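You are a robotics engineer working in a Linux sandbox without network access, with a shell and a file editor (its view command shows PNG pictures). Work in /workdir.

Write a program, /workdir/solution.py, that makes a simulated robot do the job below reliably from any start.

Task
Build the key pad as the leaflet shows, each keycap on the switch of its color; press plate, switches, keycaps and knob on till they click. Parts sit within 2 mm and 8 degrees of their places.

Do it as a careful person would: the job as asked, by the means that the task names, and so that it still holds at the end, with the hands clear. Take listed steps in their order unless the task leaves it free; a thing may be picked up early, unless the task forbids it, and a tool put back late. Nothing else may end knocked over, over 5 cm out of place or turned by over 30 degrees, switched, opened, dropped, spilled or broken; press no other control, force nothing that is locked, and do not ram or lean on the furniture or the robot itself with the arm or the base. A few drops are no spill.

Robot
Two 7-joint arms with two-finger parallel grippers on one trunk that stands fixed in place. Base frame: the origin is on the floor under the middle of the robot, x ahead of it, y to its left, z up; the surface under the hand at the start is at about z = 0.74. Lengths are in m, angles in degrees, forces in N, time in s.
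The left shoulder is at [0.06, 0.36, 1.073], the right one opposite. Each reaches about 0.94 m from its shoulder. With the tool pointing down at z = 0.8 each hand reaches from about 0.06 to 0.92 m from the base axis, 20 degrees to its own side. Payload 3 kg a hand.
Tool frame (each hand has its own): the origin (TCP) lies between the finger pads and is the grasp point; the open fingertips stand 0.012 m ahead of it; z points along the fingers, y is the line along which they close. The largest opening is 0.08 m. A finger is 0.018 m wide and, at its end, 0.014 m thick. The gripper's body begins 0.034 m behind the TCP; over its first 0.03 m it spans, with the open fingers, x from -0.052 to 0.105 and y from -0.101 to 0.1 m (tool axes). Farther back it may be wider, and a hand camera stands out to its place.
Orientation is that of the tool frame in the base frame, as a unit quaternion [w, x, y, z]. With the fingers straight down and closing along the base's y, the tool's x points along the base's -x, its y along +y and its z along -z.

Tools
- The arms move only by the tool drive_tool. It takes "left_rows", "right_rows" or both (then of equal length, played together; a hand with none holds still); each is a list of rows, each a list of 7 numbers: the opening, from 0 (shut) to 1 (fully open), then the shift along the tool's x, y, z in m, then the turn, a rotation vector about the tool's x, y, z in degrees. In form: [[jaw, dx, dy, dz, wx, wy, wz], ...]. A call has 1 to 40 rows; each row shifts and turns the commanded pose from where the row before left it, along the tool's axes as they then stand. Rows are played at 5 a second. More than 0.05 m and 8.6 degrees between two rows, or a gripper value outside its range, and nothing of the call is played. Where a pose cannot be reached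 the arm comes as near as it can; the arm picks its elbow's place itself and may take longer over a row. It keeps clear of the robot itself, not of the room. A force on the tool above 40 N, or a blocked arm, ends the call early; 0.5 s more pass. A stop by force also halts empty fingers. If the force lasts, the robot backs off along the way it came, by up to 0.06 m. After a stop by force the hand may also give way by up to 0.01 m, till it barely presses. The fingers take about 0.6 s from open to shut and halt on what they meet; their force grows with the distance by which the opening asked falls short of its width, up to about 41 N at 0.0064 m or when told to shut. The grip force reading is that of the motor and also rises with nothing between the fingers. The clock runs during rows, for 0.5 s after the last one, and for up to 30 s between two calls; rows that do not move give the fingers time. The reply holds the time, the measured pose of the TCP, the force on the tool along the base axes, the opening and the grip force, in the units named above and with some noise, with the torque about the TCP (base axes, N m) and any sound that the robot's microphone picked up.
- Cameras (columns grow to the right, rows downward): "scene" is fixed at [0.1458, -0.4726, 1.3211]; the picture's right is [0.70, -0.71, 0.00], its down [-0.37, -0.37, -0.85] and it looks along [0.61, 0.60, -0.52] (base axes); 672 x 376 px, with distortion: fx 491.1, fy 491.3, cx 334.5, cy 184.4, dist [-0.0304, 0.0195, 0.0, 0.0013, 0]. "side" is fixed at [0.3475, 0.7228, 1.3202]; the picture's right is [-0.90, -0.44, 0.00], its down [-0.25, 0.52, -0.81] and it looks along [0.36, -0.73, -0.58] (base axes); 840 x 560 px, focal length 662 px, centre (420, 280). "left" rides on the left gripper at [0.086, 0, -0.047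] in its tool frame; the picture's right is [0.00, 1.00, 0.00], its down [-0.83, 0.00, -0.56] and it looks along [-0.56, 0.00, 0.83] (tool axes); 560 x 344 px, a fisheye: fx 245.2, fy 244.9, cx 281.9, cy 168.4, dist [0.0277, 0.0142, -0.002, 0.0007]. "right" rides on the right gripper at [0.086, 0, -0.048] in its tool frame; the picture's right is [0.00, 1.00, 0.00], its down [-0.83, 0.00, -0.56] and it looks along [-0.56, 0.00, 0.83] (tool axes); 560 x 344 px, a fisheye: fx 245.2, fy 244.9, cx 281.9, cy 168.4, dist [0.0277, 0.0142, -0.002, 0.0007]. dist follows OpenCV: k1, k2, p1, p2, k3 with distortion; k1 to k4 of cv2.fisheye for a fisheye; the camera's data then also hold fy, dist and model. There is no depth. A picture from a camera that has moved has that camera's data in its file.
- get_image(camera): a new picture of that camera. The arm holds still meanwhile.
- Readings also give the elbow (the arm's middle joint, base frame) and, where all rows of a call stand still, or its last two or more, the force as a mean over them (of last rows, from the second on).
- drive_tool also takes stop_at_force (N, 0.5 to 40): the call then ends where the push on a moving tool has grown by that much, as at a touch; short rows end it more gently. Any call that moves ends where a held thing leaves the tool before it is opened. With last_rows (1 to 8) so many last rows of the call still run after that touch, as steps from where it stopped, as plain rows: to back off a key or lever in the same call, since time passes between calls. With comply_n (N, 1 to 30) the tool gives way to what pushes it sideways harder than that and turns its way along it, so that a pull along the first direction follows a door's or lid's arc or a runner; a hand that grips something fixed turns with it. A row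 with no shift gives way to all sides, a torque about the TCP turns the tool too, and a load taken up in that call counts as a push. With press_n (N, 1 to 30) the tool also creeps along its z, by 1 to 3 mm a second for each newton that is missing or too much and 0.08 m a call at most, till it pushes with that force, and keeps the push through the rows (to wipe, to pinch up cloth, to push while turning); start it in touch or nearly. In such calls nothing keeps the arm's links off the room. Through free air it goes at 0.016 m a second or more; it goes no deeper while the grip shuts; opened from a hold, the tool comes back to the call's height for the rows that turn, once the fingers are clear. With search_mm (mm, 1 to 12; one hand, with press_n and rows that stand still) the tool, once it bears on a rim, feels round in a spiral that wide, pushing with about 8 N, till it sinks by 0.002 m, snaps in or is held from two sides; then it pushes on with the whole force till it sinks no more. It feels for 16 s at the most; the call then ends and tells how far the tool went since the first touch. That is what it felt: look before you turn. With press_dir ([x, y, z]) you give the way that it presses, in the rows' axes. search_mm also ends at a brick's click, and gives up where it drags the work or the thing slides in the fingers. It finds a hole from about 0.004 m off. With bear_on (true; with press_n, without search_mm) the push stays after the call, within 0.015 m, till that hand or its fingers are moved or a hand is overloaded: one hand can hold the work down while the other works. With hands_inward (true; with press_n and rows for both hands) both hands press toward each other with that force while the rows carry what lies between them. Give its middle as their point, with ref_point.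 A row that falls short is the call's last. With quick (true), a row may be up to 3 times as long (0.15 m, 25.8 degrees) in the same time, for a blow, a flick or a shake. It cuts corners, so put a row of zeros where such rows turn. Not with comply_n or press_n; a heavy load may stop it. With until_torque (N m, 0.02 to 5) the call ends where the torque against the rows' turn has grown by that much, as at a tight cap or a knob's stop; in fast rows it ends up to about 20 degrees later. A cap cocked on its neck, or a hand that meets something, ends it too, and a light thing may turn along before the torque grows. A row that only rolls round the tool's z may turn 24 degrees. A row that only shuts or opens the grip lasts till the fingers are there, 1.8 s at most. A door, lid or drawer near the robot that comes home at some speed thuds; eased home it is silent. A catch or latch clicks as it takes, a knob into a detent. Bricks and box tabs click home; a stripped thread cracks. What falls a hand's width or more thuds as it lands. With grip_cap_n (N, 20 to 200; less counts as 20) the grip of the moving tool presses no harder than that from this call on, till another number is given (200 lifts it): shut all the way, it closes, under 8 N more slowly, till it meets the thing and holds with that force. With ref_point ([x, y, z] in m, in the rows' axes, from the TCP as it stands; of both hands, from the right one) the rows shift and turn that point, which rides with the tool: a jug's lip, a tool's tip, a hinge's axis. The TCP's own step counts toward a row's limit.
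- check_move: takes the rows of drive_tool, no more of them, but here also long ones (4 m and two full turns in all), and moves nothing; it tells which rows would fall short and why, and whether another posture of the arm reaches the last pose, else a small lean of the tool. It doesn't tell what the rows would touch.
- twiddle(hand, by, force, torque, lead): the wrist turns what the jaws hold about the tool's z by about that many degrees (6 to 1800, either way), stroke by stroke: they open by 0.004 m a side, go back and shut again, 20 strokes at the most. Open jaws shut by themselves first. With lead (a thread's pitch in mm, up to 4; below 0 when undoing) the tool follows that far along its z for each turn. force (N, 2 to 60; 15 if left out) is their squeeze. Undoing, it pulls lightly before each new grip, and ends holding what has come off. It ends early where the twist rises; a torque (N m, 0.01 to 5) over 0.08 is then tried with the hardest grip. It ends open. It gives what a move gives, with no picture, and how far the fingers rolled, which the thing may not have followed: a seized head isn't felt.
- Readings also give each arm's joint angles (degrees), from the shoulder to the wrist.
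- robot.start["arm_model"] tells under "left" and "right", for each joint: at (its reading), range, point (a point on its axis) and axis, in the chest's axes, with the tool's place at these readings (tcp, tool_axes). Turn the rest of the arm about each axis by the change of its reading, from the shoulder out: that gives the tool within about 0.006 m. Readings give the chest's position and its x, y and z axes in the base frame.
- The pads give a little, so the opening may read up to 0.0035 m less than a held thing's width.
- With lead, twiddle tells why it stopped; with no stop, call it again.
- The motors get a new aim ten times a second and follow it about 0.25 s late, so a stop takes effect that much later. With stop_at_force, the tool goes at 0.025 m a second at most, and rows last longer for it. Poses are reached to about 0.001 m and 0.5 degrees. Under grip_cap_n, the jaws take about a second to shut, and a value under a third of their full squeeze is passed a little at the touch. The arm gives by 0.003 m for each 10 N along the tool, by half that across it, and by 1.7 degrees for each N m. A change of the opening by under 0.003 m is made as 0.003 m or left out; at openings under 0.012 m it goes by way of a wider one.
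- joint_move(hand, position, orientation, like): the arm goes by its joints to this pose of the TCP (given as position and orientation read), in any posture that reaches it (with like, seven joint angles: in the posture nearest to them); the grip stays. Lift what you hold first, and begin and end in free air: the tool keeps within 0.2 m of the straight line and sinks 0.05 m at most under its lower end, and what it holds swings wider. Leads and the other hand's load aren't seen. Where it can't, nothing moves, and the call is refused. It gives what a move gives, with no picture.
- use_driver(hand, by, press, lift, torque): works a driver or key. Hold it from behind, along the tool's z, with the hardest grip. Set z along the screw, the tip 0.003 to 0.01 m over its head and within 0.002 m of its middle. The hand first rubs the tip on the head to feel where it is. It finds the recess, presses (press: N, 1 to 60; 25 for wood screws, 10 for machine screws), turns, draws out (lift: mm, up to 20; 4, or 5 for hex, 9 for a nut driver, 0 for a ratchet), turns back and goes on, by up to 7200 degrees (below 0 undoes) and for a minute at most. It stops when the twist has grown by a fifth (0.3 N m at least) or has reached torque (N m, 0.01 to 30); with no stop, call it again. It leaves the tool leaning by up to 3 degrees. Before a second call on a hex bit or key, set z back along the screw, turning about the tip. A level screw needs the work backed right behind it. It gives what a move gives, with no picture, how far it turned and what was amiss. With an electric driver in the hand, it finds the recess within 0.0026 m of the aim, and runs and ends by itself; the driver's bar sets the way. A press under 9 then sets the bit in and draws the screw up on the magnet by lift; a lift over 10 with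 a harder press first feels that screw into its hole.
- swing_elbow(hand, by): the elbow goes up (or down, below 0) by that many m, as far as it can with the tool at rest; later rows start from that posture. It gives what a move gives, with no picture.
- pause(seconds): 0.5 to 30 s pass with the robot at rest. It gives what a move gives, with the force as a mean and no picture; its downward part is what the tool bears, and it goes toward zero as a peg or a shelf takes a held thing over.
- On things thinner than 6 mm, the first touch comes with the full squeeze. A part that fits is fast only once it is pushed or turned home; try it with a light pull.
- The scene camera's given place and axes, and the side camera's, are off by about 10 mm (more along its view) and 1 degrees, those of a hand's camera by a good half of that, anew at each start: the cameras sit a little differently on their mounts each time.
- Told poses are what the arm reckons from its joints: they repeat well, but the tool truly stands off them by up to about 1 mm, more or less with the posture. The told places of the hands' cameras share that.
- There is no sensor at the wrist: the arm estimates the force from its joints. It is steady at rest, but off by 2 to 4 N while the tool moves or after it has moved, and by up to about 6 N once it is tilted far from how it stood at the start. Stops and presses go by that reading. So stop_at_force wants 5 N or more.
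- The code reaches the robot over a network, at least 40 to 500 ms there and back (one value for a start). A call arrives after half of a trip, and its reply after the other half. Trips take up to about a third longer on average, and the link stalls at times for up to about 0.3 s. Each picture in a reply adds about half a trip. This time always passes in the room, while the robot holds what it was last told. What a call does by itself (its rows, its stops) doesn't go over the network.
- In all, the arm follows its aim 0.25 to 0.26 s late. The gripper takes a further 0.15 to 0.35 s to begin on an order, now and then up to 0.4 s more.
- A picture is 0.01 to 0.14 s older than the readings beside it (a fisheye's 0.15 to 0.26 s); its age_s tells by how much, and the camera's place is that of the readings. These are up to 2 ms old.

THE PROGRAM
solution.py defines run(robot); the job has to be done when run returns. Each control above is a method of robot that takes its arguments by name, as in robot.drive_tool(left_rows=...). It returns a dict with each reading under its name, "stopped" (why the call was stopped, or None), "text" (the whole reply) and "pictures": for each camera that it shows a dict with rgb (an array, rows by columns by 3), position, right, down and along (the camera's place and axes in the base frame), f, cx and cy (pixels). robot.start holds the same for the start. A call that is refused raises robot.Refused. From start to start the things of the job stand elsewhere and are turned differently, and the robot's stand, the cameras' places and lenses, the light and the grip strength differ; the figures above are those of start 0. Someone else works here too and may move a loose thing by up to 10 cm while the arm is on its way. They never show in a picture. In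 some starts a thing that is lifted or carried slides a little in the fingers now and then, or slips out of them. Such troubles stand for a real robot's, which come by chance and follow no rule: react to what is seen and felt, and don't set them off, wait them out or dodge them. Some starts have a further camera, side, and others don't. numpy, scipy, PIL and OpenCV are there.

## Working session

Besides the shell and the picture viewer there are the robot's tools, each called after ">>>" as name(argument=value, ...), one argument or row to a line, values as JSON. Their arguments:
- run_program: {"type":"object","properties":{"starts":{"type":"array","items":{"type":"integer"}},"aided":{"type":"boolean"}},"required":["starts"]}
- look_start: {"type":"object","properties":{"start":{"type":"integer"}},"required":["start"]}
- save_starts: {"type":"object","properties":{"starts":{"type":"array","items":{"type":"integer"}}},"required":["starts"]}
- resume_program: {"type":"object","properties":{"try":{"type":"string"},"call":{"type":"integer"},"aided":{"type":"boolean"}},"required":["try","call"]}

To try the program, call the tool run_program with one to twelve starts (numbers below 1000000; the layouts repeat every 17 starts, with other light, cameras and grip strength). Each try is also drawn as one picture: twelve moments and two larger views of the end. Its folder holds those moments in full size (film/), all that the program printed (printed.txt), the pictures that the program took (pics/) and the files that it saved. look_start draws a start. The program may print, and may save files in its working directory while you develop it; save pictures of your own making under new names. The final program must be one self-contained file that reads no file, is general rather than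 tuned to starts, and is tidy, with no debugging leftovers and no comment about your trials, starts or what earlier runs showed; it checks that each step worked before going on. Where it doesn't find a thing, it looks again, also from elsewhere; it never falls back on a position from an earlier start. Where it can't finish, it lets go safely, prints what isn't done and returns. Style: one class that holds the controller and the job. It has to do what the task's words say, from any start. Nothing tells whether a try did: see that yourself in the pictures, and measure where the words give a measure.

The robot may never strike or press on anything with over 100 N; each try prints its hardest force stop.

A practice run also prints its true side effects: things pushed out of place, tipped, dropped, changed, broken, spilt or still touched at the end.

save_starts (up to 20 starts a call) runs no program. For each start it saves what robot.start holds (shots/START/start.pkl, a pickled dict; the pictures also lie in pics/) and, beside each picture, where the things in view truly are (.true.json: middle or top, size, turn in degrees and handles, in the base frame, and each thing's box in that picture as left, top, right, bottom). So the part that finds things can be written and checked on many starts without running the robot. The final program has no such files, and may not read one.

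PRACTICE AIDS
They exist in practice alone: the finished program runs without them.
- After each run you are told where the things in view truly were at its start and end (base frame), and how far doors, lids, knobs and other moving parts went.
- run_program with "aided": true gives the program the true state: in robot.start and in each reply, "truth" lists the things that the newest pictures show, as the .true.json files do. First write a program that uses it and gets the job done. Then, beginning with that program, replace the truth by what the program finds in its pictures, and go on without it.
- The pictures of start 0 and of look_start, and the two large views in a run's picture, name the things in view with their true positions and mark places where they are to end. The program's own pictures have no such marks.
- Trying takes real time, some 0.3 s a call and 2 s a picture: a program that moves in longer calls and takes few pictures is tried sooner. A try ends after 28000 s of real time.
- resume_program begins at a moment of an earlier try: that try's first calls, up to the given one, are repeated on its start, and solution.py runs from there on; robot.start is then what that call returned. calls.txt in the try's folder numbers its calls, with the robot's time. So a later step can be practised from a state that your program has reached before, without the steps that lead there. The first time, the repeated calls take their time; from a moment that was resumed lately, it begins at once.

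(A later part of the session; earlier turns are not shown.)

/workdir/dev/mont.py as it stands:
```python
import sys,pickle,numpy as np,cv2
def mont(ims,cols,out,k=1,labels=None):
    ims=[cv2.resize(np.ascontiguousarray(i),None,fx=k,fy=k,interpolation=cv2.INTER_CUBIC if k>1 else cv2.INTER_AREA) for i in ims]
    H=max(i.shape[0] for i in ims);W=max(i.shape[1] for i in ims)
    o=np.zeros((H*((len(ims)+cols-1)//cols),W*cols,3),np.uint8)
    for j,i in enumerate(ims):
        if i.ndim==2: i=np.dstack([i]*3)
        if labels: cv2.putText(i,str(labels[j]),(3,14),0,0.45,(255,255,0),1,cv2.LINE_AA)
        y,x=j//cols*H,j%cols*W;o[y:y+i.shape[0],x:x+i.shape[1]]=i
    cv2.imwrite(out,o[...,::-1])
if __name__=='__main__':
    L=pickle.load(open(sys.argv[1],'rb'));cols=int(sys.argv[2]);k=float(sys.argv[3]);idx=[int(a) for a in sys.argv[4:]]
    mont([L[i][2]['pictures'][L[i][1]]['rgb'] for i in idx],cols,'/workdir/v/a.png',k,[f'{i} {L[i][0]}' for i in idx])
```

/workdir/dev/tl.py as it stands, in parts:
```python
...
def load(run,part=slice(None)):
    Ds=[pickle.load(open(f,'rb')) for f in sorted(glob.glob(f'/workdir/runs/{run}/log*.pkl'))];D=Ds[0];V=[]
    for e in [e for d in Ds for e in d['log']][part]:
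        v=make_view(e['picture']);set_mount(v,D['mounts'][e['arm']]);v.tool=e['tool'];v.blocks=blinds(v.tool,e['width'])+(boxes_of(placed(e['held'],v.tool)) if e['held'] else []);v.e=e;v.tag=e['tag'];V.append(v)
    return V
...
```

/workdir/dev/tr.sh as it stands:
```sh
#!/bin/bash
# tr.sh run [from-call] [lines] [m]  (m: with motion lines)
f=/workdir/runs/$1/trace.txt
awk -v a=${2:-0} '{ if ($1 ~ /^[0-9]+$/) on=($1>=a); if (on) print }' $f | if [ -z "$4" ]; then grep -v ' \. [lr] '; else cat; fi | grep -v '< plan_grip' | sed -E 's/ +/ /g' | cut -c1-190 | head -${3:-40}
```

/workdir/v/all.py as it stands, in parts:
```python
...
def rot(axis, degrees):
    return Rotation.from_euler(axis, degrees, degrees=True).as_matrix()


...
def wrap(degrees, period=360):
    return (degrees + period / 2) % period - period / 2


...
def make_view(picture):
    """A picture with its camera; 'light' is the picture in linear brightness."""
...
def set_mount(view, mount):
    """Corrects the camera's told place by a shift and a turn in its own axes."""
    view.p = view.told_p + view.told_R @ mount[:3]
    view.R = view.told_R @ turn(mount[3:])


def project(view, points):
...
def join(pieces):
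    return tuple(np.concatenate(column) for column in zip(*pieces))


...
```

```bash
cd /workdir/dev; cat tl.py | head -40; cat > t_truth.py <<'E'
import sys,pickle,glob,numpy as np
from tl import *
for run in sys.argv[1:]:
    logs=sum([pickle.load(open(f,'rb'))['log'] for f in sorted(glob.glob(f'/workdir/runs/{run}/log*.pkl'))],[])
    last=None
    for k,l in enumerate(logs):
        T=l['truth']
        if 'base' not in T or 'board' not in T: continue
        def f(n): return np.array(T[n]['centre'])*1e3
        R=rot('z',T['base']['yaw'])
        s=' '.join('%s %s y%.0f'%(n,((f(n)-f('base'))@R).round(1),wrap(T[n]['yaw']-T['base']['yaw'],180)) for n in('board','plate') if n in T)
        if s!=last and l['pad']=='plate': print(k,l['call'],l['todo'][:1],f('base'),s)
        last=s
E
python3 t_truth.py 067_start33 | tail -30
```

```text
"""dev helpers: load the sources, draw overlays"""
import sys,pickle,glob,json,time
sys.path.insert(0,'/workdir/dev')
from mont import mont
open('/workdir/v/all.py','w').write(''.join(open(_f).read() for _f in sorted(glob.glob('/workdir/src/[a-y]_*.py'))));exec(compile(''.join(open(_f).read() for _f in sorted(glob.glob('/workdir/src/[a-y]_*.py'))),'/workdir/v/all.py','exec'))
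np.set_printoptions(suppress=True,linewidth=170,precision=3)
def logview(e,mount=None):
    tag,h,r=e[:3];v=make_view(r['pictures'][h])
    if mount is not None:set_mount(v,mount)
    if h+'_position' in r:
        q=r[h+'_orientation'];v.tool=body('tool',r[h+'_position'],Rotation.from_quat([q[1],q[2],q[3],q[0]]).as_matrix())
        v.blocks=blinds(v.tool,r[h+'_gripper_width'])
    return v
def overlay(v,things,k=4,size=None,reach=1.5,gamma=.7):
    things=things if isinstance(things,list) else [things]
    im=cv2.resize((255*v.rgb**gamma).astype(np.uint8),None,fx=k,fy=k,interpolation=cv2.INTER_CUBIC)
    for t in things:
        P,n,q,w=observe(t,v,reach);uv=project(v,P@t.R.T+t.p)
        for a,b,c,m in zip(uv,q,w,n):
            good=abs((a-b)@m)<.8 and c>.2
            cv2.circle(im,tuple(np.round((a+.5)*k-.5).astype(int).tolist()),1,(0,255,255) if good else (255,0,255),-1)
    if size:
        u=(project(v,things[0].p+things[0].R@UP*.007)*k).astype(int);s=int(size*k//2)
        im=np.pad(im,((s,s),(s,s),(0,0)));u=np.clip(u,0,[im.shape[1]-2*s,im.shape[0]-2*s]);im=im[u[1]:u[1]+2*s,u[0]:u[0]+2*s]
    return np.ascontiguousarray(im)
def tbody(t):
    n=t['name'];p=np.array(t['centre'],float);R=rot('z',t['yaw'])
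    if n=='switch plate': p[2]=t['foot_top_z'][1];return body('plate',p,R)
    if n=='pad circuit board': p[2]-=.0098;return body('board',p,R)
    p[2]=t['foot_top_z'][0]
    if n=='pad base': return body('base',p,R)
    if n=='volume knob': return body('knob',p,R)
    return body(n.split()[1],p,R,n.split()[0])
M3=np.array([-4.899e-3,-1.869e-3,5.58e-3,*np.radians([-0.304,0.303,-0.637])])
def rect(v,c,size,cell,z,g=.7):
    n=(np.array(size)/cell).astype(int);X,Y=np.meshgrid(c[0]+(np.arange(n[0])-n[0]/2)*cell,c[1]-(np.arange(n[1])-n[1]/2)*cell)
    uv=project(v,np.dstack([X,Y,X*0+z]));return (255*np.clip(sample(v.rgb,uv),0,1)**g*in_picture(v,uv)[...,None]).astype(np.uint8)
def truths(files):
    T={}
    for f in files:
28 132 ['red switch'] [ 668. -141.  754.] board [ 0.  0. 16.] y0 plate [0. 0. 9.] y0
37 187 ['yellow switch'] [ 670. -142.  754.] board [-0.1 -1.  16. ] y0 plate [0. 0. 9.] y0
80 422 ['orange switch'] [ 670. -142.  754.] board [ 0.  0. 16.] y0 plate [0. 0. 9.] y0
95 538 ['yellow keycap'] [ 671. -144.  754.] board [-0.1 -1.  16. ] y0 plate [0. 0. 9.] y0
116 662 ['green keycap'] [ 671. -144.  754.] board [-1.1 -0.9 16. ] y0 plate [0. 0. 9.] y0
122 705 ['purple keycap'] [ 670. -144.  754.] board [-0.1 -1.  16. ] y0 plate [0. 0. 9.] y0
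129 762 ['orange keycap'] [ 672. -143.  754.] board [ 0.  0. 16.] y0 plate [0. 0. 9.] y0
137 827 ['knob'] [ 673. -143.  754.] board [ 3.  -0.4 15. ] y0 plate [ 1.  -0.1  9. ] y0
141 871 ['knob'] [ 674. -143.  754.] board [ 3.  -0.4 15. ] y-1 plate [ 1.  -0.1  9. ] y0
142 892 ['knob'] [ 674. -143.  754.] board [ 2.  -0.3 15. ] y0 plate [0. 0. 9.] y0
144 912 [] [ 675. -143.  754.] board [ 3.  -0.4 15. ] y0 plate [ 1.  -0.1  9. ] y0
146 937 [] [ 675. -143.  754.] board [ 2.  -0.3 15. ] y0 plate [ 1.  -0.1  9. ] y0
148 960 [] [ 675. -143.  754.] board [ 2.  -0.3 15. ] y0 plate [0. 0. 9.] y0
```

```bash
cd /workdir/dev; for r in $(ls ../runs | grep -E '^(037|041|049|061|067)'); do if ls ../runs/$r/log0*.pkl >/dev/null 2>&1; then echo "$r: $(timeout 100 python3 t_truth.py $r 2>/dev/null| tail -1) pops $(grep -c pop ../runs/$r/trace.txt)"; fi; done; grep pop ../runs/0[4-6]*/trace.txt | cut -c9-150 | sed -E 's/ +/ /g'
```

```text
037_start0: 149 947 ['knob'] [664. 104. 754.] board [ 2.2 -0.  15. ] y0 plate [0.5 0.9 9. ] y0 pops 1
037_start1: 78 426 ['orange switch'] [738. -82. 754.] board [ 0.  0. 16.] y0 plate [0. 0. 9.] y0 pops 0
037_start10: 130 846 ['green keycap'] [700. -80. 754.] board [ 0.9  0.5 16. ] y0 plate [0. 0. 9.] y0 pops 0
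037_start12: 125 833 ['green keycap'] [ 707. -123.  754.] board [ 0.  0. 16.] y0 plate [0. 0. 9.] y0 pops 0
037_start14: 152 929 ['knob'] [ 606. -124.  754.] board [ 0.1  1.  16. ] y0 plate [0. 0. 9.] y0 pops 0
037_start3: 416 1363 ['green switch'] [739.  88. 754.] board [-0.2  1.  16. ] y0 plate [0. 0. 9.] y0 pops 0
037_start5: 126 750 ['purple keycap'] [641. -76. 754.] board [ 0.2  1.  16. ] y0 plate [0. 0. 9.] y0 pops 0
037_start9: 157 1092 ['green keycap'] [ 712. -215.  754.] board [ 0.9 -1.1 16. ] y0 plate [0. 0. 9.] y0 pops 0
041_start2:  pops 0
041_start4: 97 665 ['purple keycap'] [ 646. -220.  754.] board [ 0.  0. 16.] y0 plate [0. 0. 9.] y0 pops 0
041_start6: 87 536 ['yellow keycap'] [716. -96. 754.] board [ 1.  -0.3 16. ] y0 plate [0. 0. 9.] y0 pops 0
041_start7: 130 750 ['orange keycap'] [ 698. -142.  754.] board [ 0.  0. 16.] y0 plate [0. 0. 9.] y0 pops 0
049_start11: 145 832 ['orange keycap'] [ 699. -114.  754.] board [ 0.  0. 16.] y-1 plate [0. 0. 9.] y0 pops 0
049_start13: 93 544 ['yellow keycap'] [ 699. -239.  754.] board [ 0.  0. 16.] y0 plate [0. 0. 9.] y0 pops 0
049_start15: 177 1101 ['purple keycap'] [702. 121. 754.] board [ 0.  0. 16.] y1 plate [0. 0. 9.] y0 pops 0
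049_start16: 118 765 ['purple keycap'] [ 677. -147.  754.] board [ 2.1  0.8 15. ] y0 plate [0. 0. 9.] y0 pops 4
049_start17: 194 1176 ['purple keycap'] [673.  87. 754.] board [ 0.  0. 16.] y0 plate [0. 0. 9.] y0 pops 0
049_start8:  pops 0
061_start11: 126 739 ['green keycap'] [ 699. -113.  754.] board [ 0.  0. 16.] y0 plate [0. 0. 9.] y0 pops 0
061_start13: 130 846 ['orange keycap'] [ 700. -241.  754.] board [-2.2  0.2 15. ] y0 plate [0. 0. 9.] y0 pops 8
061_start19: 120 768 ['orange keycap'] [668. 121. 754.] board [-0.9 -0.5 16. ] y0 plate [0. 0. 9.] y0 pops 0
061_start23: 143 883 ['orange keycap'] [709. -96. 754.] board [ 1.  -0.3 16. ] y0 plate [0. 0. 9.] y0 pops 0
061_start25: 105 643 ['orange keycap'] [ 669. -167.  754.] board [-0.6  0.8 16. ] y0 plate [0. 0. 9.] y0 pops 0
061_start27: 143 954 ['knob'] [690. -83. 754.] board [ 0.  0. 16.] y0 plate [0. 0. 9.] y0 pops 0
067_start18: 130 837 ['orange keycap'] [737. -81. 754.] board [ 0.  0. 16.] y0 plate [0. 0. 9.] y0 pops 0
067_start20:  pops 0
067_start22: 137 938 ['knob'] [647. -75. 754.] board [ 0.  0. 16.] y0 plate [0. 0. 9.] y0 pops 0
067_start26:  pops 0
067_start28:  pops 0
067_start29: 105 652 ['green keycap'] [ 707. -133.  754.] board [ 0.  0. 16.] y0 plate [0. 0. 9.] y0 pops 0
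067_start33: 148 960 [] [ 675. -143.  754.] board [ 2.  -0.3 15. ] y0 plate [0. 0. 9.] y0 pops 2
067_start34: 140 824 ['orange keycap'] [648. 105. 754.] board [ 0.  0. 16.] y0 plate [0. 0. 9.] y0 pops 0
049_start16/trace.txt: 212 43 453 . r 19 [ 685.1 -155.6 783.7] F [-0.8 0.6 1.3] w12.5 ['heard: pop'] 
049_start16/trace.txt: 251 47 521 . r 4 [ 656.9 -159.2 780.4] F [-0.2 0.9 0.2] w12.5 ['heard: pop'] 
049_start16/trace.txt: 281 51 576 . r 0 [ 708.5 -122.4 778.6] F [0.5 0.3 1. ] w15.6 ['heard: pop'] 
049_start16/trace.txt: 318 55 649 . r 0 [ 682.6 -127.8 778. ] F [-0.2 0.2 -0.3] w15.4 ['heard: pop'] 
061_start13/trace.txt: 393 71 858 . r 1 [ 658.1 -241.2 780.1] F [0.1 0.3 8.8] w12.7 ['heard: pop'] 
061_start13/trace.txt: 397 71 864 . r 0 [ 657.8 -241.1 778.8] F [ 0.7 -0.6 1.3] w15.7 ['heard: pop'] 
061_start13/trace.txt: 422 77 918 . r 5 [ 683.2 -250. 782.4] F [-1.7 1.3 2.7] w12.7 ['heard: pop'] stopped in row 5 (right hand): 
061_start13/trace.txt: 435 77 937 . r 0 [ 681.9 -251.2 778.8] F [1.7 0.6 0.8] w15.7 ['heard: pop'] 
061_start13/trace.txt: 522 88 1132 . r 0 [ 707.5 -260.7 778.7] F [0.7 0.5 0.6] w15.7 ['heard: pop'] 
061_start13/trace.txt: 615 100 1305 . r 1 [ 694.7 -222.8 785.4] F [-1. -0. 27.5] w17.0 ['heard: snap, pop'] 
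061_start13/trace.txt: 648 104 1363 . r 1 [ 718.6 -232. 785.3] F [-2.2 -1. 24.5] w17.0 ['heard: snap, pop'] 
061_start13/trace.txt: 736 115 1556 . r 1 [ 659.4 -239.9 785.3] F [-1.9 0.9 27.7] w17.0 ['heard: snap, pop'] 
063_start23/trace.txt: 32 15 1830 . r 0 [ 728.7 -102.9 784.6] F [-3.6 -0.9 3.5] w19.4 ['heard: pop'] 
067_start33/trace.txt: 813 137 1936 . r 1 [ 684.8 -126.1 794.9] F [-1.8 -1.7 5.8] w0.0 ['heard: pop'] 
067_start33/trace.txt: 818 137 1944 . r 1 [ 684.4 -126.3 793.3] F [-3.1 -2.8 20.4] w0.0 ['heard: snap, pop'] 
```

```bash
cd /workdir; dev/tr.sh 067_start33 778 42 m | cut -c1-150
```

```text
 778 134 1857 . r 5 [666. 104.4 769.4] F [ 2.5 -0.4 0.2] w26.0 
 779 134 1860 . r 9 [665.9 104.3 756.6] F [ 1.9 -0.8 1.2] w26.0 stopped in row 10 (right hand): the force on the tool change
 780 134 1862 . r 3 [665.9 104.3 756.6] F [ 1.8 -1. 1.4] w26.0 stopped in row 4 (right hand): the force on the tool changed
 781 134 1863 . r 1 [666. 104.2 758.5] F [ 2. -1.5 0.7] w26.0 
 782 134 1866 . r 0 [666. 104.2 758.5] F [ 2. -1.6 0.6] w17.0 
 783 134 1868 . r 5 [665.7 104.4 782.4] F [ 1. -2. 0.4] w17.0 
 784 134 1870 . r 0 [665.6 104.4 782.3] F [ 1.1 -2. 0.3] w16.8 
 784 134 1870 < pick None <orange keycap [-0.3 0. 14.2] y-90.0 t180.0 s0.00> (0.1s)
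 784 134 1870 > insert []
 784 134 1870 > line_up []
 785 134 1875 . r 21 [ 682.4 -123.3 849.1] F [ 0.5 -0.5 1. ] w16.8 
 786 134 1875 * swing_elbow right [ 48. 42. -28. 96. 5. 50. 15.] -> [ 41. 40. -20. 96. -2. 50. 19.] [0. 0.1 0.1]
 787 134 1879 . r 4 [ 680.9 -123.3 819.1] F [ 1.6 -0.5 0.2] w16.8 
 788 135 1879 < check_hold [<orange keycap [-2.63 0.48 16.5 ] y-90.1 t179.1 s0.00>, 0.75] <orange keycap [-0.3 0. 14.2] y-90.0 t180.0 s0.00> true [ 0.
 788 135 1879 < track plate True <plate [ 672.78 -143.2 763.88] y-173.0 t0.2 s0.80> (0.1s)
 788 135 1879 < line_up <tool [ 683.17 -123.12 784.17] y-173.0 t165.1 s0.00> (0.3s)
 788 135 1879 > feel_in [<tool [ 683.17 -123.12 784.17] y-173.0 t165.1 s0.00>, True]
 789 135 1883 . r 6 [ 683.1 -122.5 792.9] F [ 3.4 -1.1 1.3] w16.8 
 790 135 1884 . r 1 [ 683. -124.2 792.8] F [ 3.9 -1. 1.1] w16.8 
 791 135 1886 . r 1 [ 683.2 -123.7 792.8] F [ 3.8 -0.9 0.7] w16.8 
 792 135 1888 . r 5 [ 683.2 -123.5 788.5] F [ 2.8 -1.3 2.9] w16.8 stopped in row 6 (right hand): the force on the tool changed
 793 135 1892 . r 11 [ 683.2 -123.3 788.3] F [ 2.8 -1.7 4.4] w16.8 
 794 135 1893 . r 3 [ 683.2 -123.3 788.4] F [ 3.2 -1.5 2.1] w16.8 stopped in row 4 (right hand): the force on the tool changed
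 795 135 1898 . r 19 [ 683.5 -123.2 788.3] F [ 1.7 -2.2 4.3] w16.8 
 796 135 1900 . r 3 [ 683.4 -123.2 788.4] F [ 2.5 -2.7 2.9] w16.8 stopped in row 4 (right hand): the force on the tool changed
 796 135 1900 < feel_in True (0.0s)
 796 135 1900 > push [<tool [ 683.17 -123.12 784.17] y-173.0 t165.1 s0.00>]
 797 135 1901 . r 0 [ 683.4 -123.2 788.4] F [ 2.4 -2.7 2.9] w16.8 
 798 135 1903 . r 1 [ 683.4 -123.1 788.2] F [ 1.9 -2.7 5.5] w16.8 
 799 135 1904 . r 1 [ 683.7 -123. 788. ] F [-0. -3.7 9.6] w16.8 
 800 135 1906 . r 1 [ 683.5 -123. 787.1] F [ 0.1 -3.1 12.5] w16.8 
 801 135 1908 . r 1 [ 683.4 -122.9 786.6] F [ 0.9 -5.1 14.9] w16.8 
 802 135 1909 . r 2 [ 683.6 -123. 787.5] F [ 1.8 -3.2 5.5] w16.8 
 802 135 1909 < push False (0.0s)
 803 135 1912 . r 0 [ 683.5 -123.3 788.4] F [ 3.5 -1.7 1.7] w18.9 
 804 135 1915 . r 5 [ 683.4 -123. 813.4] F [ 0. -0.2 1.2] w18.9 
 804 135 1915 > take [orange keycap]
 804 135 1915 > inspect [orange keycap, 20.51]
 805 135 1918 . r 4 [ 747.7 -151.5 828.7] F [ 1.3 -1.5 -0.9] w35.9 
 807 136 1921 . r 4 [693.3 -80.4 829.7] F [ 1.3 -0.7 0.9] w35.9 
 808 137 1921 < track left tray True <tray [661.15 44.76 738.91] y-0.6 t0.3 s1.00> (0.0s)
 808 137 1921 < scan 
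```

```bash
cd /workdir/dev; python3 t_truth.py 061_start13 | head -12;  ./tr.sh 061_start13 380 30 m | cut -c1-150; python3 t_truth.py 049_start16 | head -8; grep -E 'heard' ../runs/049_start16/trace.txt ../runs/061_start13/trace.txt ../runs/037_start0/trace.txt | cut -c9-140 | sed -E 's/ +/ /g;s/.trace.txt//'; python3 t_truth.py 037_start0
```

```text
25 114 ['red switch'] [ 698. -242.  754.] board [ 0.4 -0.9 16. ] y0 plate [0. 0. 9.] y0
37 184 ['yellow switch'] [ 699. -241.  754.] board [ 0.  0. 16.] y-1 plate [0. 0. 9.] y0
71 400 ['orange switch'] [ 700. -241.  754.] board [-3.2 -0.2 15. ] y0 plate [0. 0. 9.] y0
77 439 ['purple switch'] [ 700. -242.  754.] board [-1.9 -0.7 15. ] y-1 plate [0. 0. 9.] y-1
88 526 ['red keycap'] [ 700. -241.  754.] board [-3.2 -0.1 15. ] y-1 plate [-0.9 -0.4  9. ] y0
92 564 ['yellow keycap'] [ 701. -241.  754.] board [-2.2  0.2 15. ] y0 plate [0. 0. 9.] y0
100 623 ['blue keycap'] [ 701. -241.  754.] board [-1.9 -0.7 15. ] y0 plate [0. 0. 9.] y0
104 658 ['green keycap'] [ 701. -241.  754.] board [-1.9 -0.7 15. ] y-1 plate [0. 0. 9.] y0
115 743 ['purple keycap'] [ 702. -241.  754.] board [-2.2  0.2 15. ] y-1 plate [0. 0. 9.] y0
119 776 ['orange keycap'] [ 700. -241.  754.] board [-1.9 -0.7 15. ] y0 plate [0. 0. 9.] y0
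130 846 ['orange keycap'] [ 700. -241.  754.] board [-2.2  0.2 15. ] y0 plate [0. 0. 9.] y0
 380 70 834 . r 2 [696.1 -13.3 763. ] F [ 1.4 0.1 -0.7] w23.5 
 381 70 837 . r 0 [696.1 -13.4 763.1] F [ 1.3 0.2 -0.7] w13.0 
 382 70 839 . r 5 [696.2 -13.5 786.9] F [ 0.5 0.2 -0.4] w13.0 
 383 70 840 . r 0 [696.2 -13.4 786.9] F [ 0.5 0.1 -0.4] w12.7 
 383 70 840 < pick None <green switch [ 0.16 0. 19.3 ] y-90.0 t180.0 s0.00> (0.1s)
 383 70 840 > insert []
 383 70 840 > line_up []
 384 70 845 . r 21 [ 657.6 -240.9 843.8] F [0.3 0.2 0.7] w12.7 
 385 70 845 * swing_elbow right [ 32. 31. -22. 114. 19. 38. 20.] -> [ 19. 29. -8. 114. 7. 37. 28.] [ 0. -0.3 -0.5]
 386 70 848 . r 4 [ 657.5 -241. 813.3] F [ 0.8 -0.3 2.3] w12.7 
 387 71 848 < check_hold [<green switch [-1.7 0.93 20.48] y-90.2 t176.4 s0.00>, 0.9474] <green switch [ 0.16 0. 19.3 ] y-90.0 t180.0 s0.00> true [-0.5
 387 71 848 < track plate True <plate [ 699.24 -241.38 764.08] y-21.5 t0.5 s0.97> (0.1s)
 387 71 848 < line_up <tool [ 657.66 -240.96 778.52] y158.5 t179.5 s0.00> (0.2s)
 387 71 848 > feel_in [<tool [ 657.66 -240.96 778.52] y158.5 t179.5 s0.00>, False]
 388 71 851 . r 6 [ 657.9 -241.4 786.5] F [0.4 0.3 1.2] w12.7 
 389 71 853 . r 5 [ 657.4 -241. 780.4] F [-0.1 -0.3 5. ] w12.7 
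 390 71 855 . r 1 [ 657.4 -241. 780.6] F [ 1.3 -0.3 2. ] w12.7 
 390 71 855 < feel_in True (0.0s)
 390 71 855 > push [<tool [ 657.66 -240.96 778.52] y158.5 t179.5 s0.00>]
 391 71 856 . r 0 [ 657.4 -241. 780.6] F [ 1.5 -0.4 1.9] w12.7 
 392 71 857 . r 1 [ 657.5 -240.8 780.4] F [ 0. -0.5 5.4] w12.7 
 393 71 858 . r 1 [ 658.1 -241.2 780.1] F [0.1 0.3 8.8] w12.7 ['heard: pop'] 
 394 71 859 . r 1 [ 658.1 -241.2 780. ] F [-1.4 0.3 11.3] w12.7 
 395 71 861 . r 1 [ 657.9 -241.2 778.8] F [-2. -1.9 14. ] w12.7 ['heard: snap, snap'] 
 396 71 862 . r 2 [ 657.9 -241.2 778.9] F [-2.4 0.3 4.6] w12.7 
 396 71 862 < push True (0.0s)
 397 71 864 . r 0 [ 657.8 -241.1 778.8] F [ 0.7 -0.6 1.3] w15.7 ['heard: pop'] 
 398 71 866 . r 5 [ 658.5 -241.4 806.3] F [ 0.8 -0.6 -0.9] w15.7 ['heard: snap'] 
 398 71 866 > take [orange switch]
 398 71 866 > inspect [orange switch, 1.881]
25 102 ['red switch'] [ 669. -141.  754.] board [ 0.  0. 16.] y0 plate [0. 0. 9.] y0
43 224 ['blue switch'] [ 670. -142.  754.] board [ 3.1  0.6 15. ] y0 plate [0. 0. 9.] y0
47 255 ['green switch'] [ 671. -142.  754.] board [ 3.1  0.6 15. ] y1 plate [ 1.  -0.1  9. ] y0
51 284 ['orange switch'] [ 671. -143.  754.] board [ 2.  -0.2 15. ] y0 plate [0. 0. 9.] y0
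55 322 ['purple switch'] [ 672. -144.  754.] board [ 2.1  0.8 15. ] y0 plate [0. 0. 9.] y0
80 457 ['yellow keycap'] [ 674. -145.  754.] board [ 2.  -0.2 15. ] y0 plate [0. 0. 9.] y0
101 632 ['green keycap'] [ 676. -146.  754.] board [ 2.1  0.8 15. ] y0 plate [0. 0. 9.] y-1
103 651 ['orange keycap'] [ 676. -146.  754.] board [ 1.1  0.9 15. ] y0 plate [0. 0. 9.] y0
049_start16: 98 25 188 . r 1 [ 669.4 -142.1 777. ] F [-0.8 -0.4 23.4] w0.0 ['heard: snap'] 
049_start16: 151 34 316 . r 1 [ 709.7 -150.5 779.8] F [-2.8 -1.4 22.9] w12.5 ['heard: snap'] 
049_start16: 212 43 453 . r 19 [ 685.1 -155.6 783.7] F [-0.8 0.6 1.3] w12.5 ['heard: pop'] 
049_start16: 219 43 462 . r 1 [ 684.6 -155.4 779.2] F [-4.9 -3.1 14.8] w12.5 ['heard: snap'] 
049_start16: 250 47 520 . r 1 [ 657. -159. 780.1] F [-2.1 -0.6 22.3] w12.5 ['heard: snap'] 
049_start16: 251 47 521 . r 4 [ 656.9 -159.2 780.4] F [-0.2 0.9 0.2] w12.5 ['heard: pop'] 
049_start16: 279 51 573 . r 1 [ 708.4 -122. 778.7] F [-0.7 -1.2 17.8] w12.5 ['heard: snap, snap'] 
049_start16: 281 51 576 . r 0 [ 708.5 -122.4 778.6] F [0.5 0.3 1. ] w15.6 ['heard: pop'] 
049_start16: 316 55 646 . r 1 [ 682.5 -127.8 778. ] F [-0.8 1. 20.5] w12.5 ['heard: snap, snap'] 
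049_start16: 318 55 649 . r 0 [ 682.6 -127.8 778. ] F [-0.2 0.2 -0.3] w15.4 ['heard: pop'] 
049_start16: 419 76 881 . r 1 [ 656.6 -131. 779.1] F [-1.6 0.3 16.6] w12.5 ['heard: snap, snap'] 
049_start16: 450 80 935 . r 1 [ 713.2 -155.2 785.7] F [-0.3 -1. 21.7] w16.9 ['heard: snap'] 
049_start16: 529 89 1100 . r 1 [ 688.7 -158.4 785.7] F [-1.6 -0.5 21.7] w16.9 ['heard: snap'] 
049_start16: 569 93 1178 . r 1 [ 663.3 -161.1 787.1] F [-1.7 -1.2 12.7] w16.9 ['heard: snap'] 
049_start16: 646 103 1328 . r 1 [ 713.7 -128.2 793.5] F [ 0. -4.4 21.5] w0.0 ['heard: snap'] 
049_start16: 707 111 1449 . r 1 [ 688.6 -131.6 793.3] F [-1.2 -0.8 16.2] w0.0 ['heard: snap'] 
049_start16: 774 120 1573 . r 1 [ 662.6 -135.1 793.4] F [ 0. -1.4 12.4] w0.0 ['heard: snap'] 
049_start16: 812 124 1640 . r 1 [ 629.6 -152. 786.9] F [-2.8 -2.1 16.8] w19.6 ['heard: snap'] 
061_start13: 110 25 203 . r 1 [ 698.7 -241.9 776.6] F [-2. -1.4 23.2] w0.0 ['heard: snap'] 
061_start13: 179 37 368 . r 1 [ 667.4 -213.2 779.2] F [-3.3 -0.2 15.3] w12.7 ['heard: snap'] 
061_start13: 282 56 619 . r 1 [ 692. -222.9 778.5] F [-3.9 -1.9 18.1] w12.7 ['heard: snap'] 
061_start13: 366 67 806 . r 1 [ 717. -232.8 778.4] F [-4.4 -1.3 29.7] w12.7 ['heard: snap'] 
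061_start13: 393 71 858 . r 1 [ 658.1 -241.2 780.1] F [0.1 0.3 8.8] w12.7 ['heard: pop'] 
061_start13: 395 71 861 . r 1 [ 657.9 -241.2 778.8] F [-2. -1.9 14. ] w12.7 ['heard: snap, snap'] 
061_start13: 397 71 864 . r 0 [ 657.8 -241.1 778.8] F [ 0.7 -0.6 1.3] w15.7 ['heard: pop'] 
061_start13: 398 71 866 . r 5 [ 658.5 -241.4 806.3] F [ 0.8 -0.6 -0.9] w15.7 ['heard: snap'] 
061_start13: 422 77 918 . r 5 [ 683.2 -250. 782.4] F [-1.7 1.3 2.7] w12.7 ['heard: pop'] stopped in row 5 (rig
061_start13: 430 77 930 . r 1 [ 683. -250.3 779.8] F [-1.6 -0. 18.9] w12.7 ['heard: snap'] 
061_start13: 433 77 934 . r 1 [ 682.6 -250.6 778.6] F [-0. 0.5 28. ] w12.7 ['heard: snap'] 
061_start13: 435 77 937 . r 0 [ 681.9 -251.2 778.8] F [1.7 0.6 0.8] w15.7 ['heard: pop'] 
061_start13: 520 88 1129 . r 1 [ 707.4 -260.6 778.7] F [-1.9 -0.7 20.9] w12.7 ['heard: snap, snap'] 
061_start13: 522 88 1132 . r 0 [ 707.5 -260.7 778.7] F [0.7 0.5 0.6] w15.7 ['heard: pop'] 
061_start13: 555 92 1189 . r 1 [ 673.8 -214.7 785.3] F [-2.2 -0.8 21.4] w17.0 ['heard: snap'] 
061_start13: 613 100 1303 . r 1 [ 694.9 -222.5 786.2] F [-2.8 -1.8 24.1] w17.0 ['heard: snap'] 
061_start13: 615 100 1305 . r 1 [ 694.7 -222.8 785.4] F [-1. -0. 27.5] w17.0 ['heard: snap, pop'] 
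061_start13: 647 104 1361 . r 1 [ 718.9 -231.7 786.5] F [-3.9 -1.8 23.3] w17.0 ['heard: snap'] 
061_start13: 648 104 1363 . r 1 [ 718.6 -232. 785.3] F [-2.2 -1. 24.5] w17.0 ['heard: snap, pop'] 
061_start13: 728 115 1546 . r 5 [ 659.5 -240. 786.7] F [0.2 0.3 4.2] w17.0 ['heard: snap'] stopped in row 6 (right
061_start13: 736 115 1556 . r 1 [ 659.4 -239.9 785.3] F [-1.9 0.9 27.7] w17.0 ['heard: snap, pop'] 
061_start13: 769 119 1607 . r 1 [ 708.7 -259.7 786.2] F [-2.8 -2. 23. ] w17.0 ['heard: snap'] 
061_start13: 770 119 1609 . r 1 [ 708.1 -259.7 785.4] F [-2.1 -1.1 25.1] w17.0 ['heard: snap'] 
061_start13: 859 132 1790 . r 1 [ 682.2 -250. 793. ] F [-0.7 -1.4 25.7] w0.0 ['heard: snap'] 
061_start13: 895 136 1849 . r 1 [ 743.5 -258.8 786.6] F [ 4.7 -1.2 16.2] w19.4 ['heard: snap'] 
037_start0: 90 25 155 . l 1 [651.3 103.2 777.1] F [-0.2 -0.3 27.9] w0.0 ['heard: snap'] 
037_start0: 152 40 331 . l 1 [693.1 107.4 779.5] F [-1.3 -0.7 24. ] w12.6 ['heard: snap'] 
037_start0: 186 44 393 . l 1 [669.7 95.1 778.4] F [-2.7 2.6 29.3] w12.6 ['heard: snap'] 
037_start0: 252 53 531 . l 1 [646.9 83. 779.1] F [-3.2 -2. 21.7] w12.6 ['heard: snap'] 
037_start0: 293 57 611 . l 1 [678.6 133.5 778.4] F [-1.4 -1.5 29.6] w12.6 ['heard: snap'] 
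037_start0: 323 61 669 . l 1 [658.1 122.1 779.3] F [-0.7 -0.6 21.1] w12.6 ['heard: snap'] 
037_start0: 394 74 864 . l 1 [634.9 110.2 779.1] F [-3.4 1.2 18.5] w12.6 ['heard: snap'] 
037_start0: 532 98 1181 . l 1 [695.5 107.2 786.1] F [ 0.7 -2.7 13.3] w16.8 ['heard: snap'] 
037_start0: 580 105 1278 . l 1 [672.7 95.8 786.1] F [-0.8 1.6 14.3] w16.8 ['heard: snap'] 
037_start0: 634 112 1383 . l 1 [649.6 83.8 785.7] F [-4.7 0.8 27.3] w16.8 ['heard: snap'] 
037_start0: 675 119 1474 . l 0 [680.8 139.7 785.7] F [-0.1 -0.2 3.8] w17.1 ['heard: pop'] 
037_start0: 702 122 1529 . l 1 [684.3 134.4 794.2] F [-3.3 2.6 12. ] w0.0 ['heard: snap'] 
037_start0: 824 136 1795 . l 1 [665.8 124.5 793.7] F [-3.7 0.4 18.7] w0.0 ['heard: snap'] 
037_start0: 893 145 1935 . l 1 [642.7 111.9 793.4] F [-2. 1.1 23.7] w0.0 ['heard: snap'] 
25 96 ['red switch'] [651. 102. 754.] board [ 0.  0. 16.] y0 plate [0. 0. 9.] y0
53 258 ['green switch'] [651. 102. 754.] board [-0.5 -0.9 16. ] y0 plate [0. 0. 9.] y0
57 299 ['orange switch'] [653. 103. 754.] board [ 0.9 -0.5 16. ] y1 plate [0. 0. 9.] y0
61 330 ['purple switch'] [653. 103. 754.] board [ 0.  0. 16.] y0 plate [0. 0. 9.] y0
105 585 ['blue keycap'] [654. 103. 754.] board [ 0.9 -0.5 16. ] y0 plate [0. 0. 9.] y0
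116 667 ['green keycap'] [655. 103. 754.] board [ 0.  0. 16.] y0 plate [0. 0. 9.] y0
119 679 ['green keycap'] [655. 103. 754.] board [ 3.1 -0.5 15. ] y0 plate [0. 0. 9.] y0
129 758 ['orange keycap'] [656. 104. 754.] board [ 2.2 -0.  15. ] y0 plate [0. 0. 9.] y0
130 779 ['orange keycap'] [657. 106. 754.] board [ 2.2 -0.  15. ] y0 plate [0.5 0.9 9. ] y0
134 811 ['orange keycap'] [661. 105. 754.] board [ 3.1 -0.4 15. ] y0 plate [ 0.9 -0.4  9. ] y0
136 829 ['purple keycap'] [661. 105. 754.] board [ 2.2  0.  15. ] y0 plate [1.3 0.5 9. ] y0
143 881 ['purple keycap'] [661. 104. 754.] board [ 2.2 -0.  15. ] y0 plate [0. 0. 9.] y0
145 898 ['knob'] [662. 104. 754.] board [ 2.2 -0.  15. ] y0 plate [ 0.9 -0.5  9. ] y0
149 947 ['knob'] [664. 104. 754.] board [ 2.2 -0.  15. ] y0 plate [0.5 0.9 9. ] y0
```

```bash
cd /workdir; dev/tr.sh 067_start33 808 12 m | cut -c1-150;  dev/tr.sh 049_start16 200 22 m | cut -c1-150; dev/tr.sh 049_start16 100 45 m | cut -c1-150
```

```text
 808 137 1921 < track left tray True <tray [661.15 44.76 738.91] y-0.6 t0.3 s1.00> (0.0s)
 808 137 1921 < scan 
 <orange keycap [ 684.47 -126.31 771.52] y7.2 t0.0 s0.91> true [-0.47 0.31 1.48] t0 (4.6s)
 808 137 1921 < inspect (4.6s)
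 808 137 1921 < track plate True <plate [ 673.59 -142.72 763.74] y-172.8 t0.1 s0.73> (0.2s)
 808 137 1921 < is_seated orange keycap True (0.2s)
 808 137 1921 > finish [orange keycap]
 808 137 1921 > press [<orange keycap [ 684.47 -126.31 771.52] y7.2 t0.0 s0.91>]
 809 137 1929 . r 3 [ 684.3 -126.4 812.3] F [1.3 0.4 0.3] w0.0 
 810 137 1932 . r 4 [ 684.3 -126.3 796. ] F [ 0.9 -0.8 0.8] w0.0 
 811 137 1933 . r 2 [ 684.4 -126.4 795.1] F [ 0. -0.9 0.8] w0.0 
 811 137 1933 > push [<tool [ 684.6 -126.19 792.52] y-172.8 t180.0 s0.00>, 2]
 200 42 422 . r 0 [552.4 168.7 759.3] F [ 0.5 0.8 -1. ] w13.0 
 201 42 424 . r 5 [552.5 168.9 783.5] F [ 0.5 0.1 -1. ] w13.0 
 202 42 426 . r 0 [552.5 168.9 783.4] F [ 0.5 0.1 -1. ] w12.5 
 202 42 426 < pick None <yellow switch [-0.15 -0. 19.3 ] y-90.0 t179.8 s0.00> (0.1s)
 202 42 426 > insert []
 202 42 426 > line_up []
 203 42 433 . r 29 [ 683.8 -155.2 842.6] F [ 0.4 0.8 -0.2] w12.5 
 204 42 435 . r 4 [ 683.5 -155.7 812.9] F [ 0.8 -0.2 0.8] w12.5 
 205 43 435 < check_hold [<yellow switch [ 1.79 -2.2 17.96] y-91.5 t179.0 s0.00>, 0.8421] <yellow switch [-0.15 -0. 19.3 ] y-90.0 t179.8 s0.00> true [
 205 43 435 < track plate True <plate [ 669.26 -142.24 764.04] y-172.0 t0.3 s0.99> (0.0s)
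 205 43 435 < line_up <tool [ 684.14 -155.22 778.39] y-172.0 t179.6 s0.00> (0.2s)
 205 43 435 > feel_in [<tool [ 684.14 -155.22 778.39] y-172.0 t179.6 s0.00>, 0.0075, 0.0029]
 206 43 438 . r 6 [ 684.7 -154.9 786. ] F [0.3 0.1 0.1] w12.5 
 207 43 439 . r 5 [ 685.1 -154.7 784.2] F [1.3 0.2 1.6] w12.5 stopped in row 4 (right hand): the force on the tool changed
 208 43 442 . r 11 [ 685.6 -155.4 784.2] F [0.3 0.1 1.7] w12.5 
 209 43 444 . r 4 [ 685.4 -155.6 784.2] F [-0.3 -0.1 0.2] w12.5 stopped in row 4 (right hand): the force on the tool changed
 210 43 447 . r 11 [ 685.8 -155.7 784.2] F [ 0. -1.3 3.2] w12.5 
 211 43 448 . r 4 [ 685.3 -155.7 784.2] F [ 0.1 -1.2 0.6] w12.5 stopped in row 4 (right hand): the force on the tool changed
 212 43 453 . r 19 [ 685.1 -155.6 783.7] F [-0.8 0.6 1.3] w12.5 ['heard: pop'] 
 213 43 454 . r 3 [ 684.7 -155.2 780.6] F [-2.1 -0.2 5.8] w12.5 
 214 43 456 . r 1 [ 684.7 -155.2 780.7] F [-0.5 0.4 2.7] w12.5 
 214 43 456 < feel_in True (0.0s)
 100 25 191 . r 5 [ 668.2 -142.7 803.6] F [1.4 0.2 0.1] w0.0 
 100 25 191 < press True (0.0s)
 100 25 191 > hunt [red switch]
 101 25 194 . r 6 [676.1 8.6 871. ] F [0.4 0.4 0.1] w0.0 
 103 26 196 . r 4 [613. 86.1 870.2] F [ 0.7 -0.7 -0. ] w0.0 
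 105 27 200 . r 15 [665.5 45.3 899.3] F [-0.3 0.5 -0.3] w0.0 
 106 27 202 . r 2 [664.9 45.6 870.7] F [0.2 0.5 0.1] w0.0 
 107 28 202 < track left tray False <tray [656. 57. 740.] y4.0 t0.0 s0.85> (0.0s)
 107 28 202 < match left tray <tray [660.55 43.34 738.71] y-0.0 t0.1 s0.93> (0.1s)
 107 28 202 < track left tray True <tray [660.48 43.18 738.86] y-0.0 t0.2 s0.93> (0.0s)
 107 28 202 < scan 
 <red keycap [603.47 63.29 742.44] y-4.2 t0.0 s1.00> true [-0.47 1.71 1.56] t0
 <red switch [657.4 67.38 742.31] y169.2 t0.0 s0.85> true [-0.4 1.62 1.69] t0
 <orange switch [701.46 -26.74 742.88] y47.5 t0.0 s0.80> true [-0.46 1.74 1.12] t0
 <orange keycap [658.51 117.5 742.46] y71.6 t0.0 s0.81> true [-0.51 1.5 1.54] t0
 <yellow keycap [741.45 75.24 742.92] y20.9 t0.0 s0.94> true [-0.45 1.76 1.08] t0
 <yellow switch [545.76 87.79 739.39] y77.9 t0.0 s0.70> true [-0.76 1.21 -0.39] t14
 <green keycap [640.35 -29.76 743.05] y52.0 t0.0 s0.96> true [-0.35 1.76 0.95] t0
 <green switch [622.41 115.4 742.2 ] y12.5 t0.0 s0.68> true [-0.41 1.6 1.8 ] t0
 <blue keycap [631.43 23.22 743.01] y28.7 t0.0 s0.98> true [-0.43 1.78 0.99] t0
 <blue switch [739.4 30.24 742.96] y36.3 t0.0 s0.78> true [-0.4 1.76 1.04] t0
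 <purple switch [718.43 142.75 740.53] y102.6 t0.0 s0.78> true [-0.43 2.25 -1.53] t14
 <purple keycap [548.53 8.36 743.09] y165.6 t33.9 s0.81> true [-3.53 2.64 -3.09] t0
 <knob [695.37 76.28 742.98] y59.8 t0.0 s0.88> true [-0.37 1.72 1.02] t0 (14.4s)
 107 28 202 > inspect [red switch, 39.09]
 108 28 221 . r 17 [721.5 46.7 830.6] F [ 1.4 -0.3 -0.1] w0.0 
 109 28 223 . r 2 [721.5 47.5 800. ] F [ 0.2 -0.6 -0.7] w0.0 
 111 29 225 . r 4 [651.5 114. 800.4] F [ 0.9 0.4 -0.2] w0.0 
 112 30 225 < track left tray True <tray [659.95 43.77 738.79] y0.1 t0.3 s0.96> (0.0s)
 112 30 225 < scan 
 <red switch [656.18 67.62 743.63] y80.0 t11.1 s0.85> true [0.82 1.38 0.37] t0
 <orange keycap [658.25 117.76 742.5 ] y72.4 t0.0 s0.84> true [-0.25 1.24 1.5 ] t0
 <green switch [622.24 115.71 742.51] y12.5 t0.0 s0.70> true [-0.24 1.29 1.49] t0
 <knob [695. 76.62 743.22] y-0.1 t0.0 s0.85> true [-0. 1.38 0.78] t0 (6.7s)
 112 30 225 < inspect (6.7s)
 112 30 225 > take [red switch]
 112 30 225 > inspect [red switch, -9.83]
 113 30 235 . r 8 [699.5 13.8 802. ] F [-0.4 0.3 -0.3] w36.1 
 115 31 237 . r 4 [688.4 101.8 801. ] F [-0. -0.2 -0. ] w36.1 
 116 32 237 < track left tray True <tray [660.07 44.1 738.68] y-0.1 t0.5 s0.94> (0.0s)
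 116 32 237 < scan 
 <red switch [657.11 67.83 742.66] y79.4 t0.0 s0.71> true [-0.11 1.17 1.34] t0
 <orange keycap [658.12 117.79 742.69] y72.5 t0.0 s0.90> true [-0.12 1.21 1.31] t0
 <green switch [622.17 115.82 742.43] y13.0 t0.0 s0.86> true [-0.17 1.18 1.57] t0
 <blue keycap [631.17 23.89 743.14] y28.3 t0.0 s0.98> true [-0.17 1.11 0.86] t0
```

```bash
cd /workdir/dev; cat > t_tmp.py <<'E'
from tl import *
import pickle
def L(run): return sum([pickle.load(open(f,'rb'))['log'] for f in sorted(glob.glob(f'/workdir/runs/{run}/log*.pkl'))],[])
l=L('067_start33')
for k in (129,136,137,141,149):
    print(k,l[k]['truth']['board'],'\n',l[k]['truth']['plate'])
print(l[149]['truth']['base'])
ims=[]
l2=L('061_start13')
for ll,ks in ((l2,(70,76,87)),(l,(135,136,140))):
  for k in ks:
    e=ll[k];v=make_view(e['picture']);set_mount(v,e['mount']);p=e['things']['plate']
    u=project(v,p.p).astype(int);im=np.pad((255*v.rgb**.6).astype(np.uint8),((120,120),(120,120),(0,0)))[u[1]+20:u[1]+220,u[0]:u[0]+240]
    ims.append(cv2.resize(im,None,fx=2.2,fy=2.2,interpolation=cv2.INTER_CUBIC))
cv2.imwrite('/workdir/v/f.png',np.vstack([np.hstack(ims[:3]),np.hstack(ims[3:])])[...,::-1])
E
python3 t_tmp.py
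```

```text
129 {'name': 'pad circuit board', 'centre': [0.672, -0.143, 0.77], 'size': [0.132, 0.058, 0.023], 'yaw': -173.0, 'tilt': 0, 'foot_top_z': [0.758, 0.781]} 
 {'name': 'switch plate', 'centre': [0.672, -0.143, 0.763], 'size': [0.132, 0.058, 0.003], 'yaw': -173.0, 'tilt': 0, 'foot_top_z': [0.762, 0.765]}
136 {'name': 'pad circuit board', 'centre': [0.673, -0.143, 0.77], 'size': [0.132, 0.058, 0.023], 'yaw': -173.0, 'tilt': 0, 'foot_top_z': [0.758, 0.781]} 
 {'name': 'switch plate', 'centre': [0.673, -0.143, 0.763], 'size': [0.132, 0.058, 0.003], 'yaw': -173.0, 'tilt': 0, 'foot_top_z': [0.762, 0.765]}
137 {'name': 'pad circuit board', 'centre': [0.67, -0.143, 0.769], 'size': [0.132, 0.058, 0.023], 'yaw': -173.0, 'tilt': 0, 'foot_top_z': [0.757, 0.781]} 
 {'name': 'switch plate', 'centre': [0.672, -0.143, 0.763], 'size': [0.132, 0.058, 0.003], 'yaw': -173.0, 'tilt': 0, 'foot_top_z': [0.762, 0.765]}
141 {'name': 'pad circuit board', 'centre': [0.671, -0.143, 0.769], 'size': [0.132, 0.058, 0.023], 'yaw': -173.0, 'tilt': 0, 'foot_top_z': [0.757, 0.781]} 
 {'name': 'switch plate', 'centre': [0.673, -0.143, 0.763], 'size': [0.132, 0.058, 0.003], 'yaw': -172.0, 'tilt': 0, 'foot_top_z': [0.762, 0.765]}
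149 {'name': 'pad circuit board', 'centre': [0.673, -0.143, 0.769], 'size': [0.132, 0.058, 0.023], 'yaw': -172.0, 'tilt': 0, 'foot_top_z': [0.757, 0.781]} 
 {'name': 'switch plate', 'centre': [0.675, -0.143, 0.763], 'size': [0.132, 0.058, 0.003], 'yaw': -172.0, 'tilt': 0, 'foot_top_z': [0.762, 0.765]}
{'name': 'pad base', 'centre': [0.675, -0.143, 0.754], 'size': [0.146, 0.074, 0.029], 'yaw': -172.0, 'tilt': 0, 'foot_top_z': [0.74, 0.769]}
```

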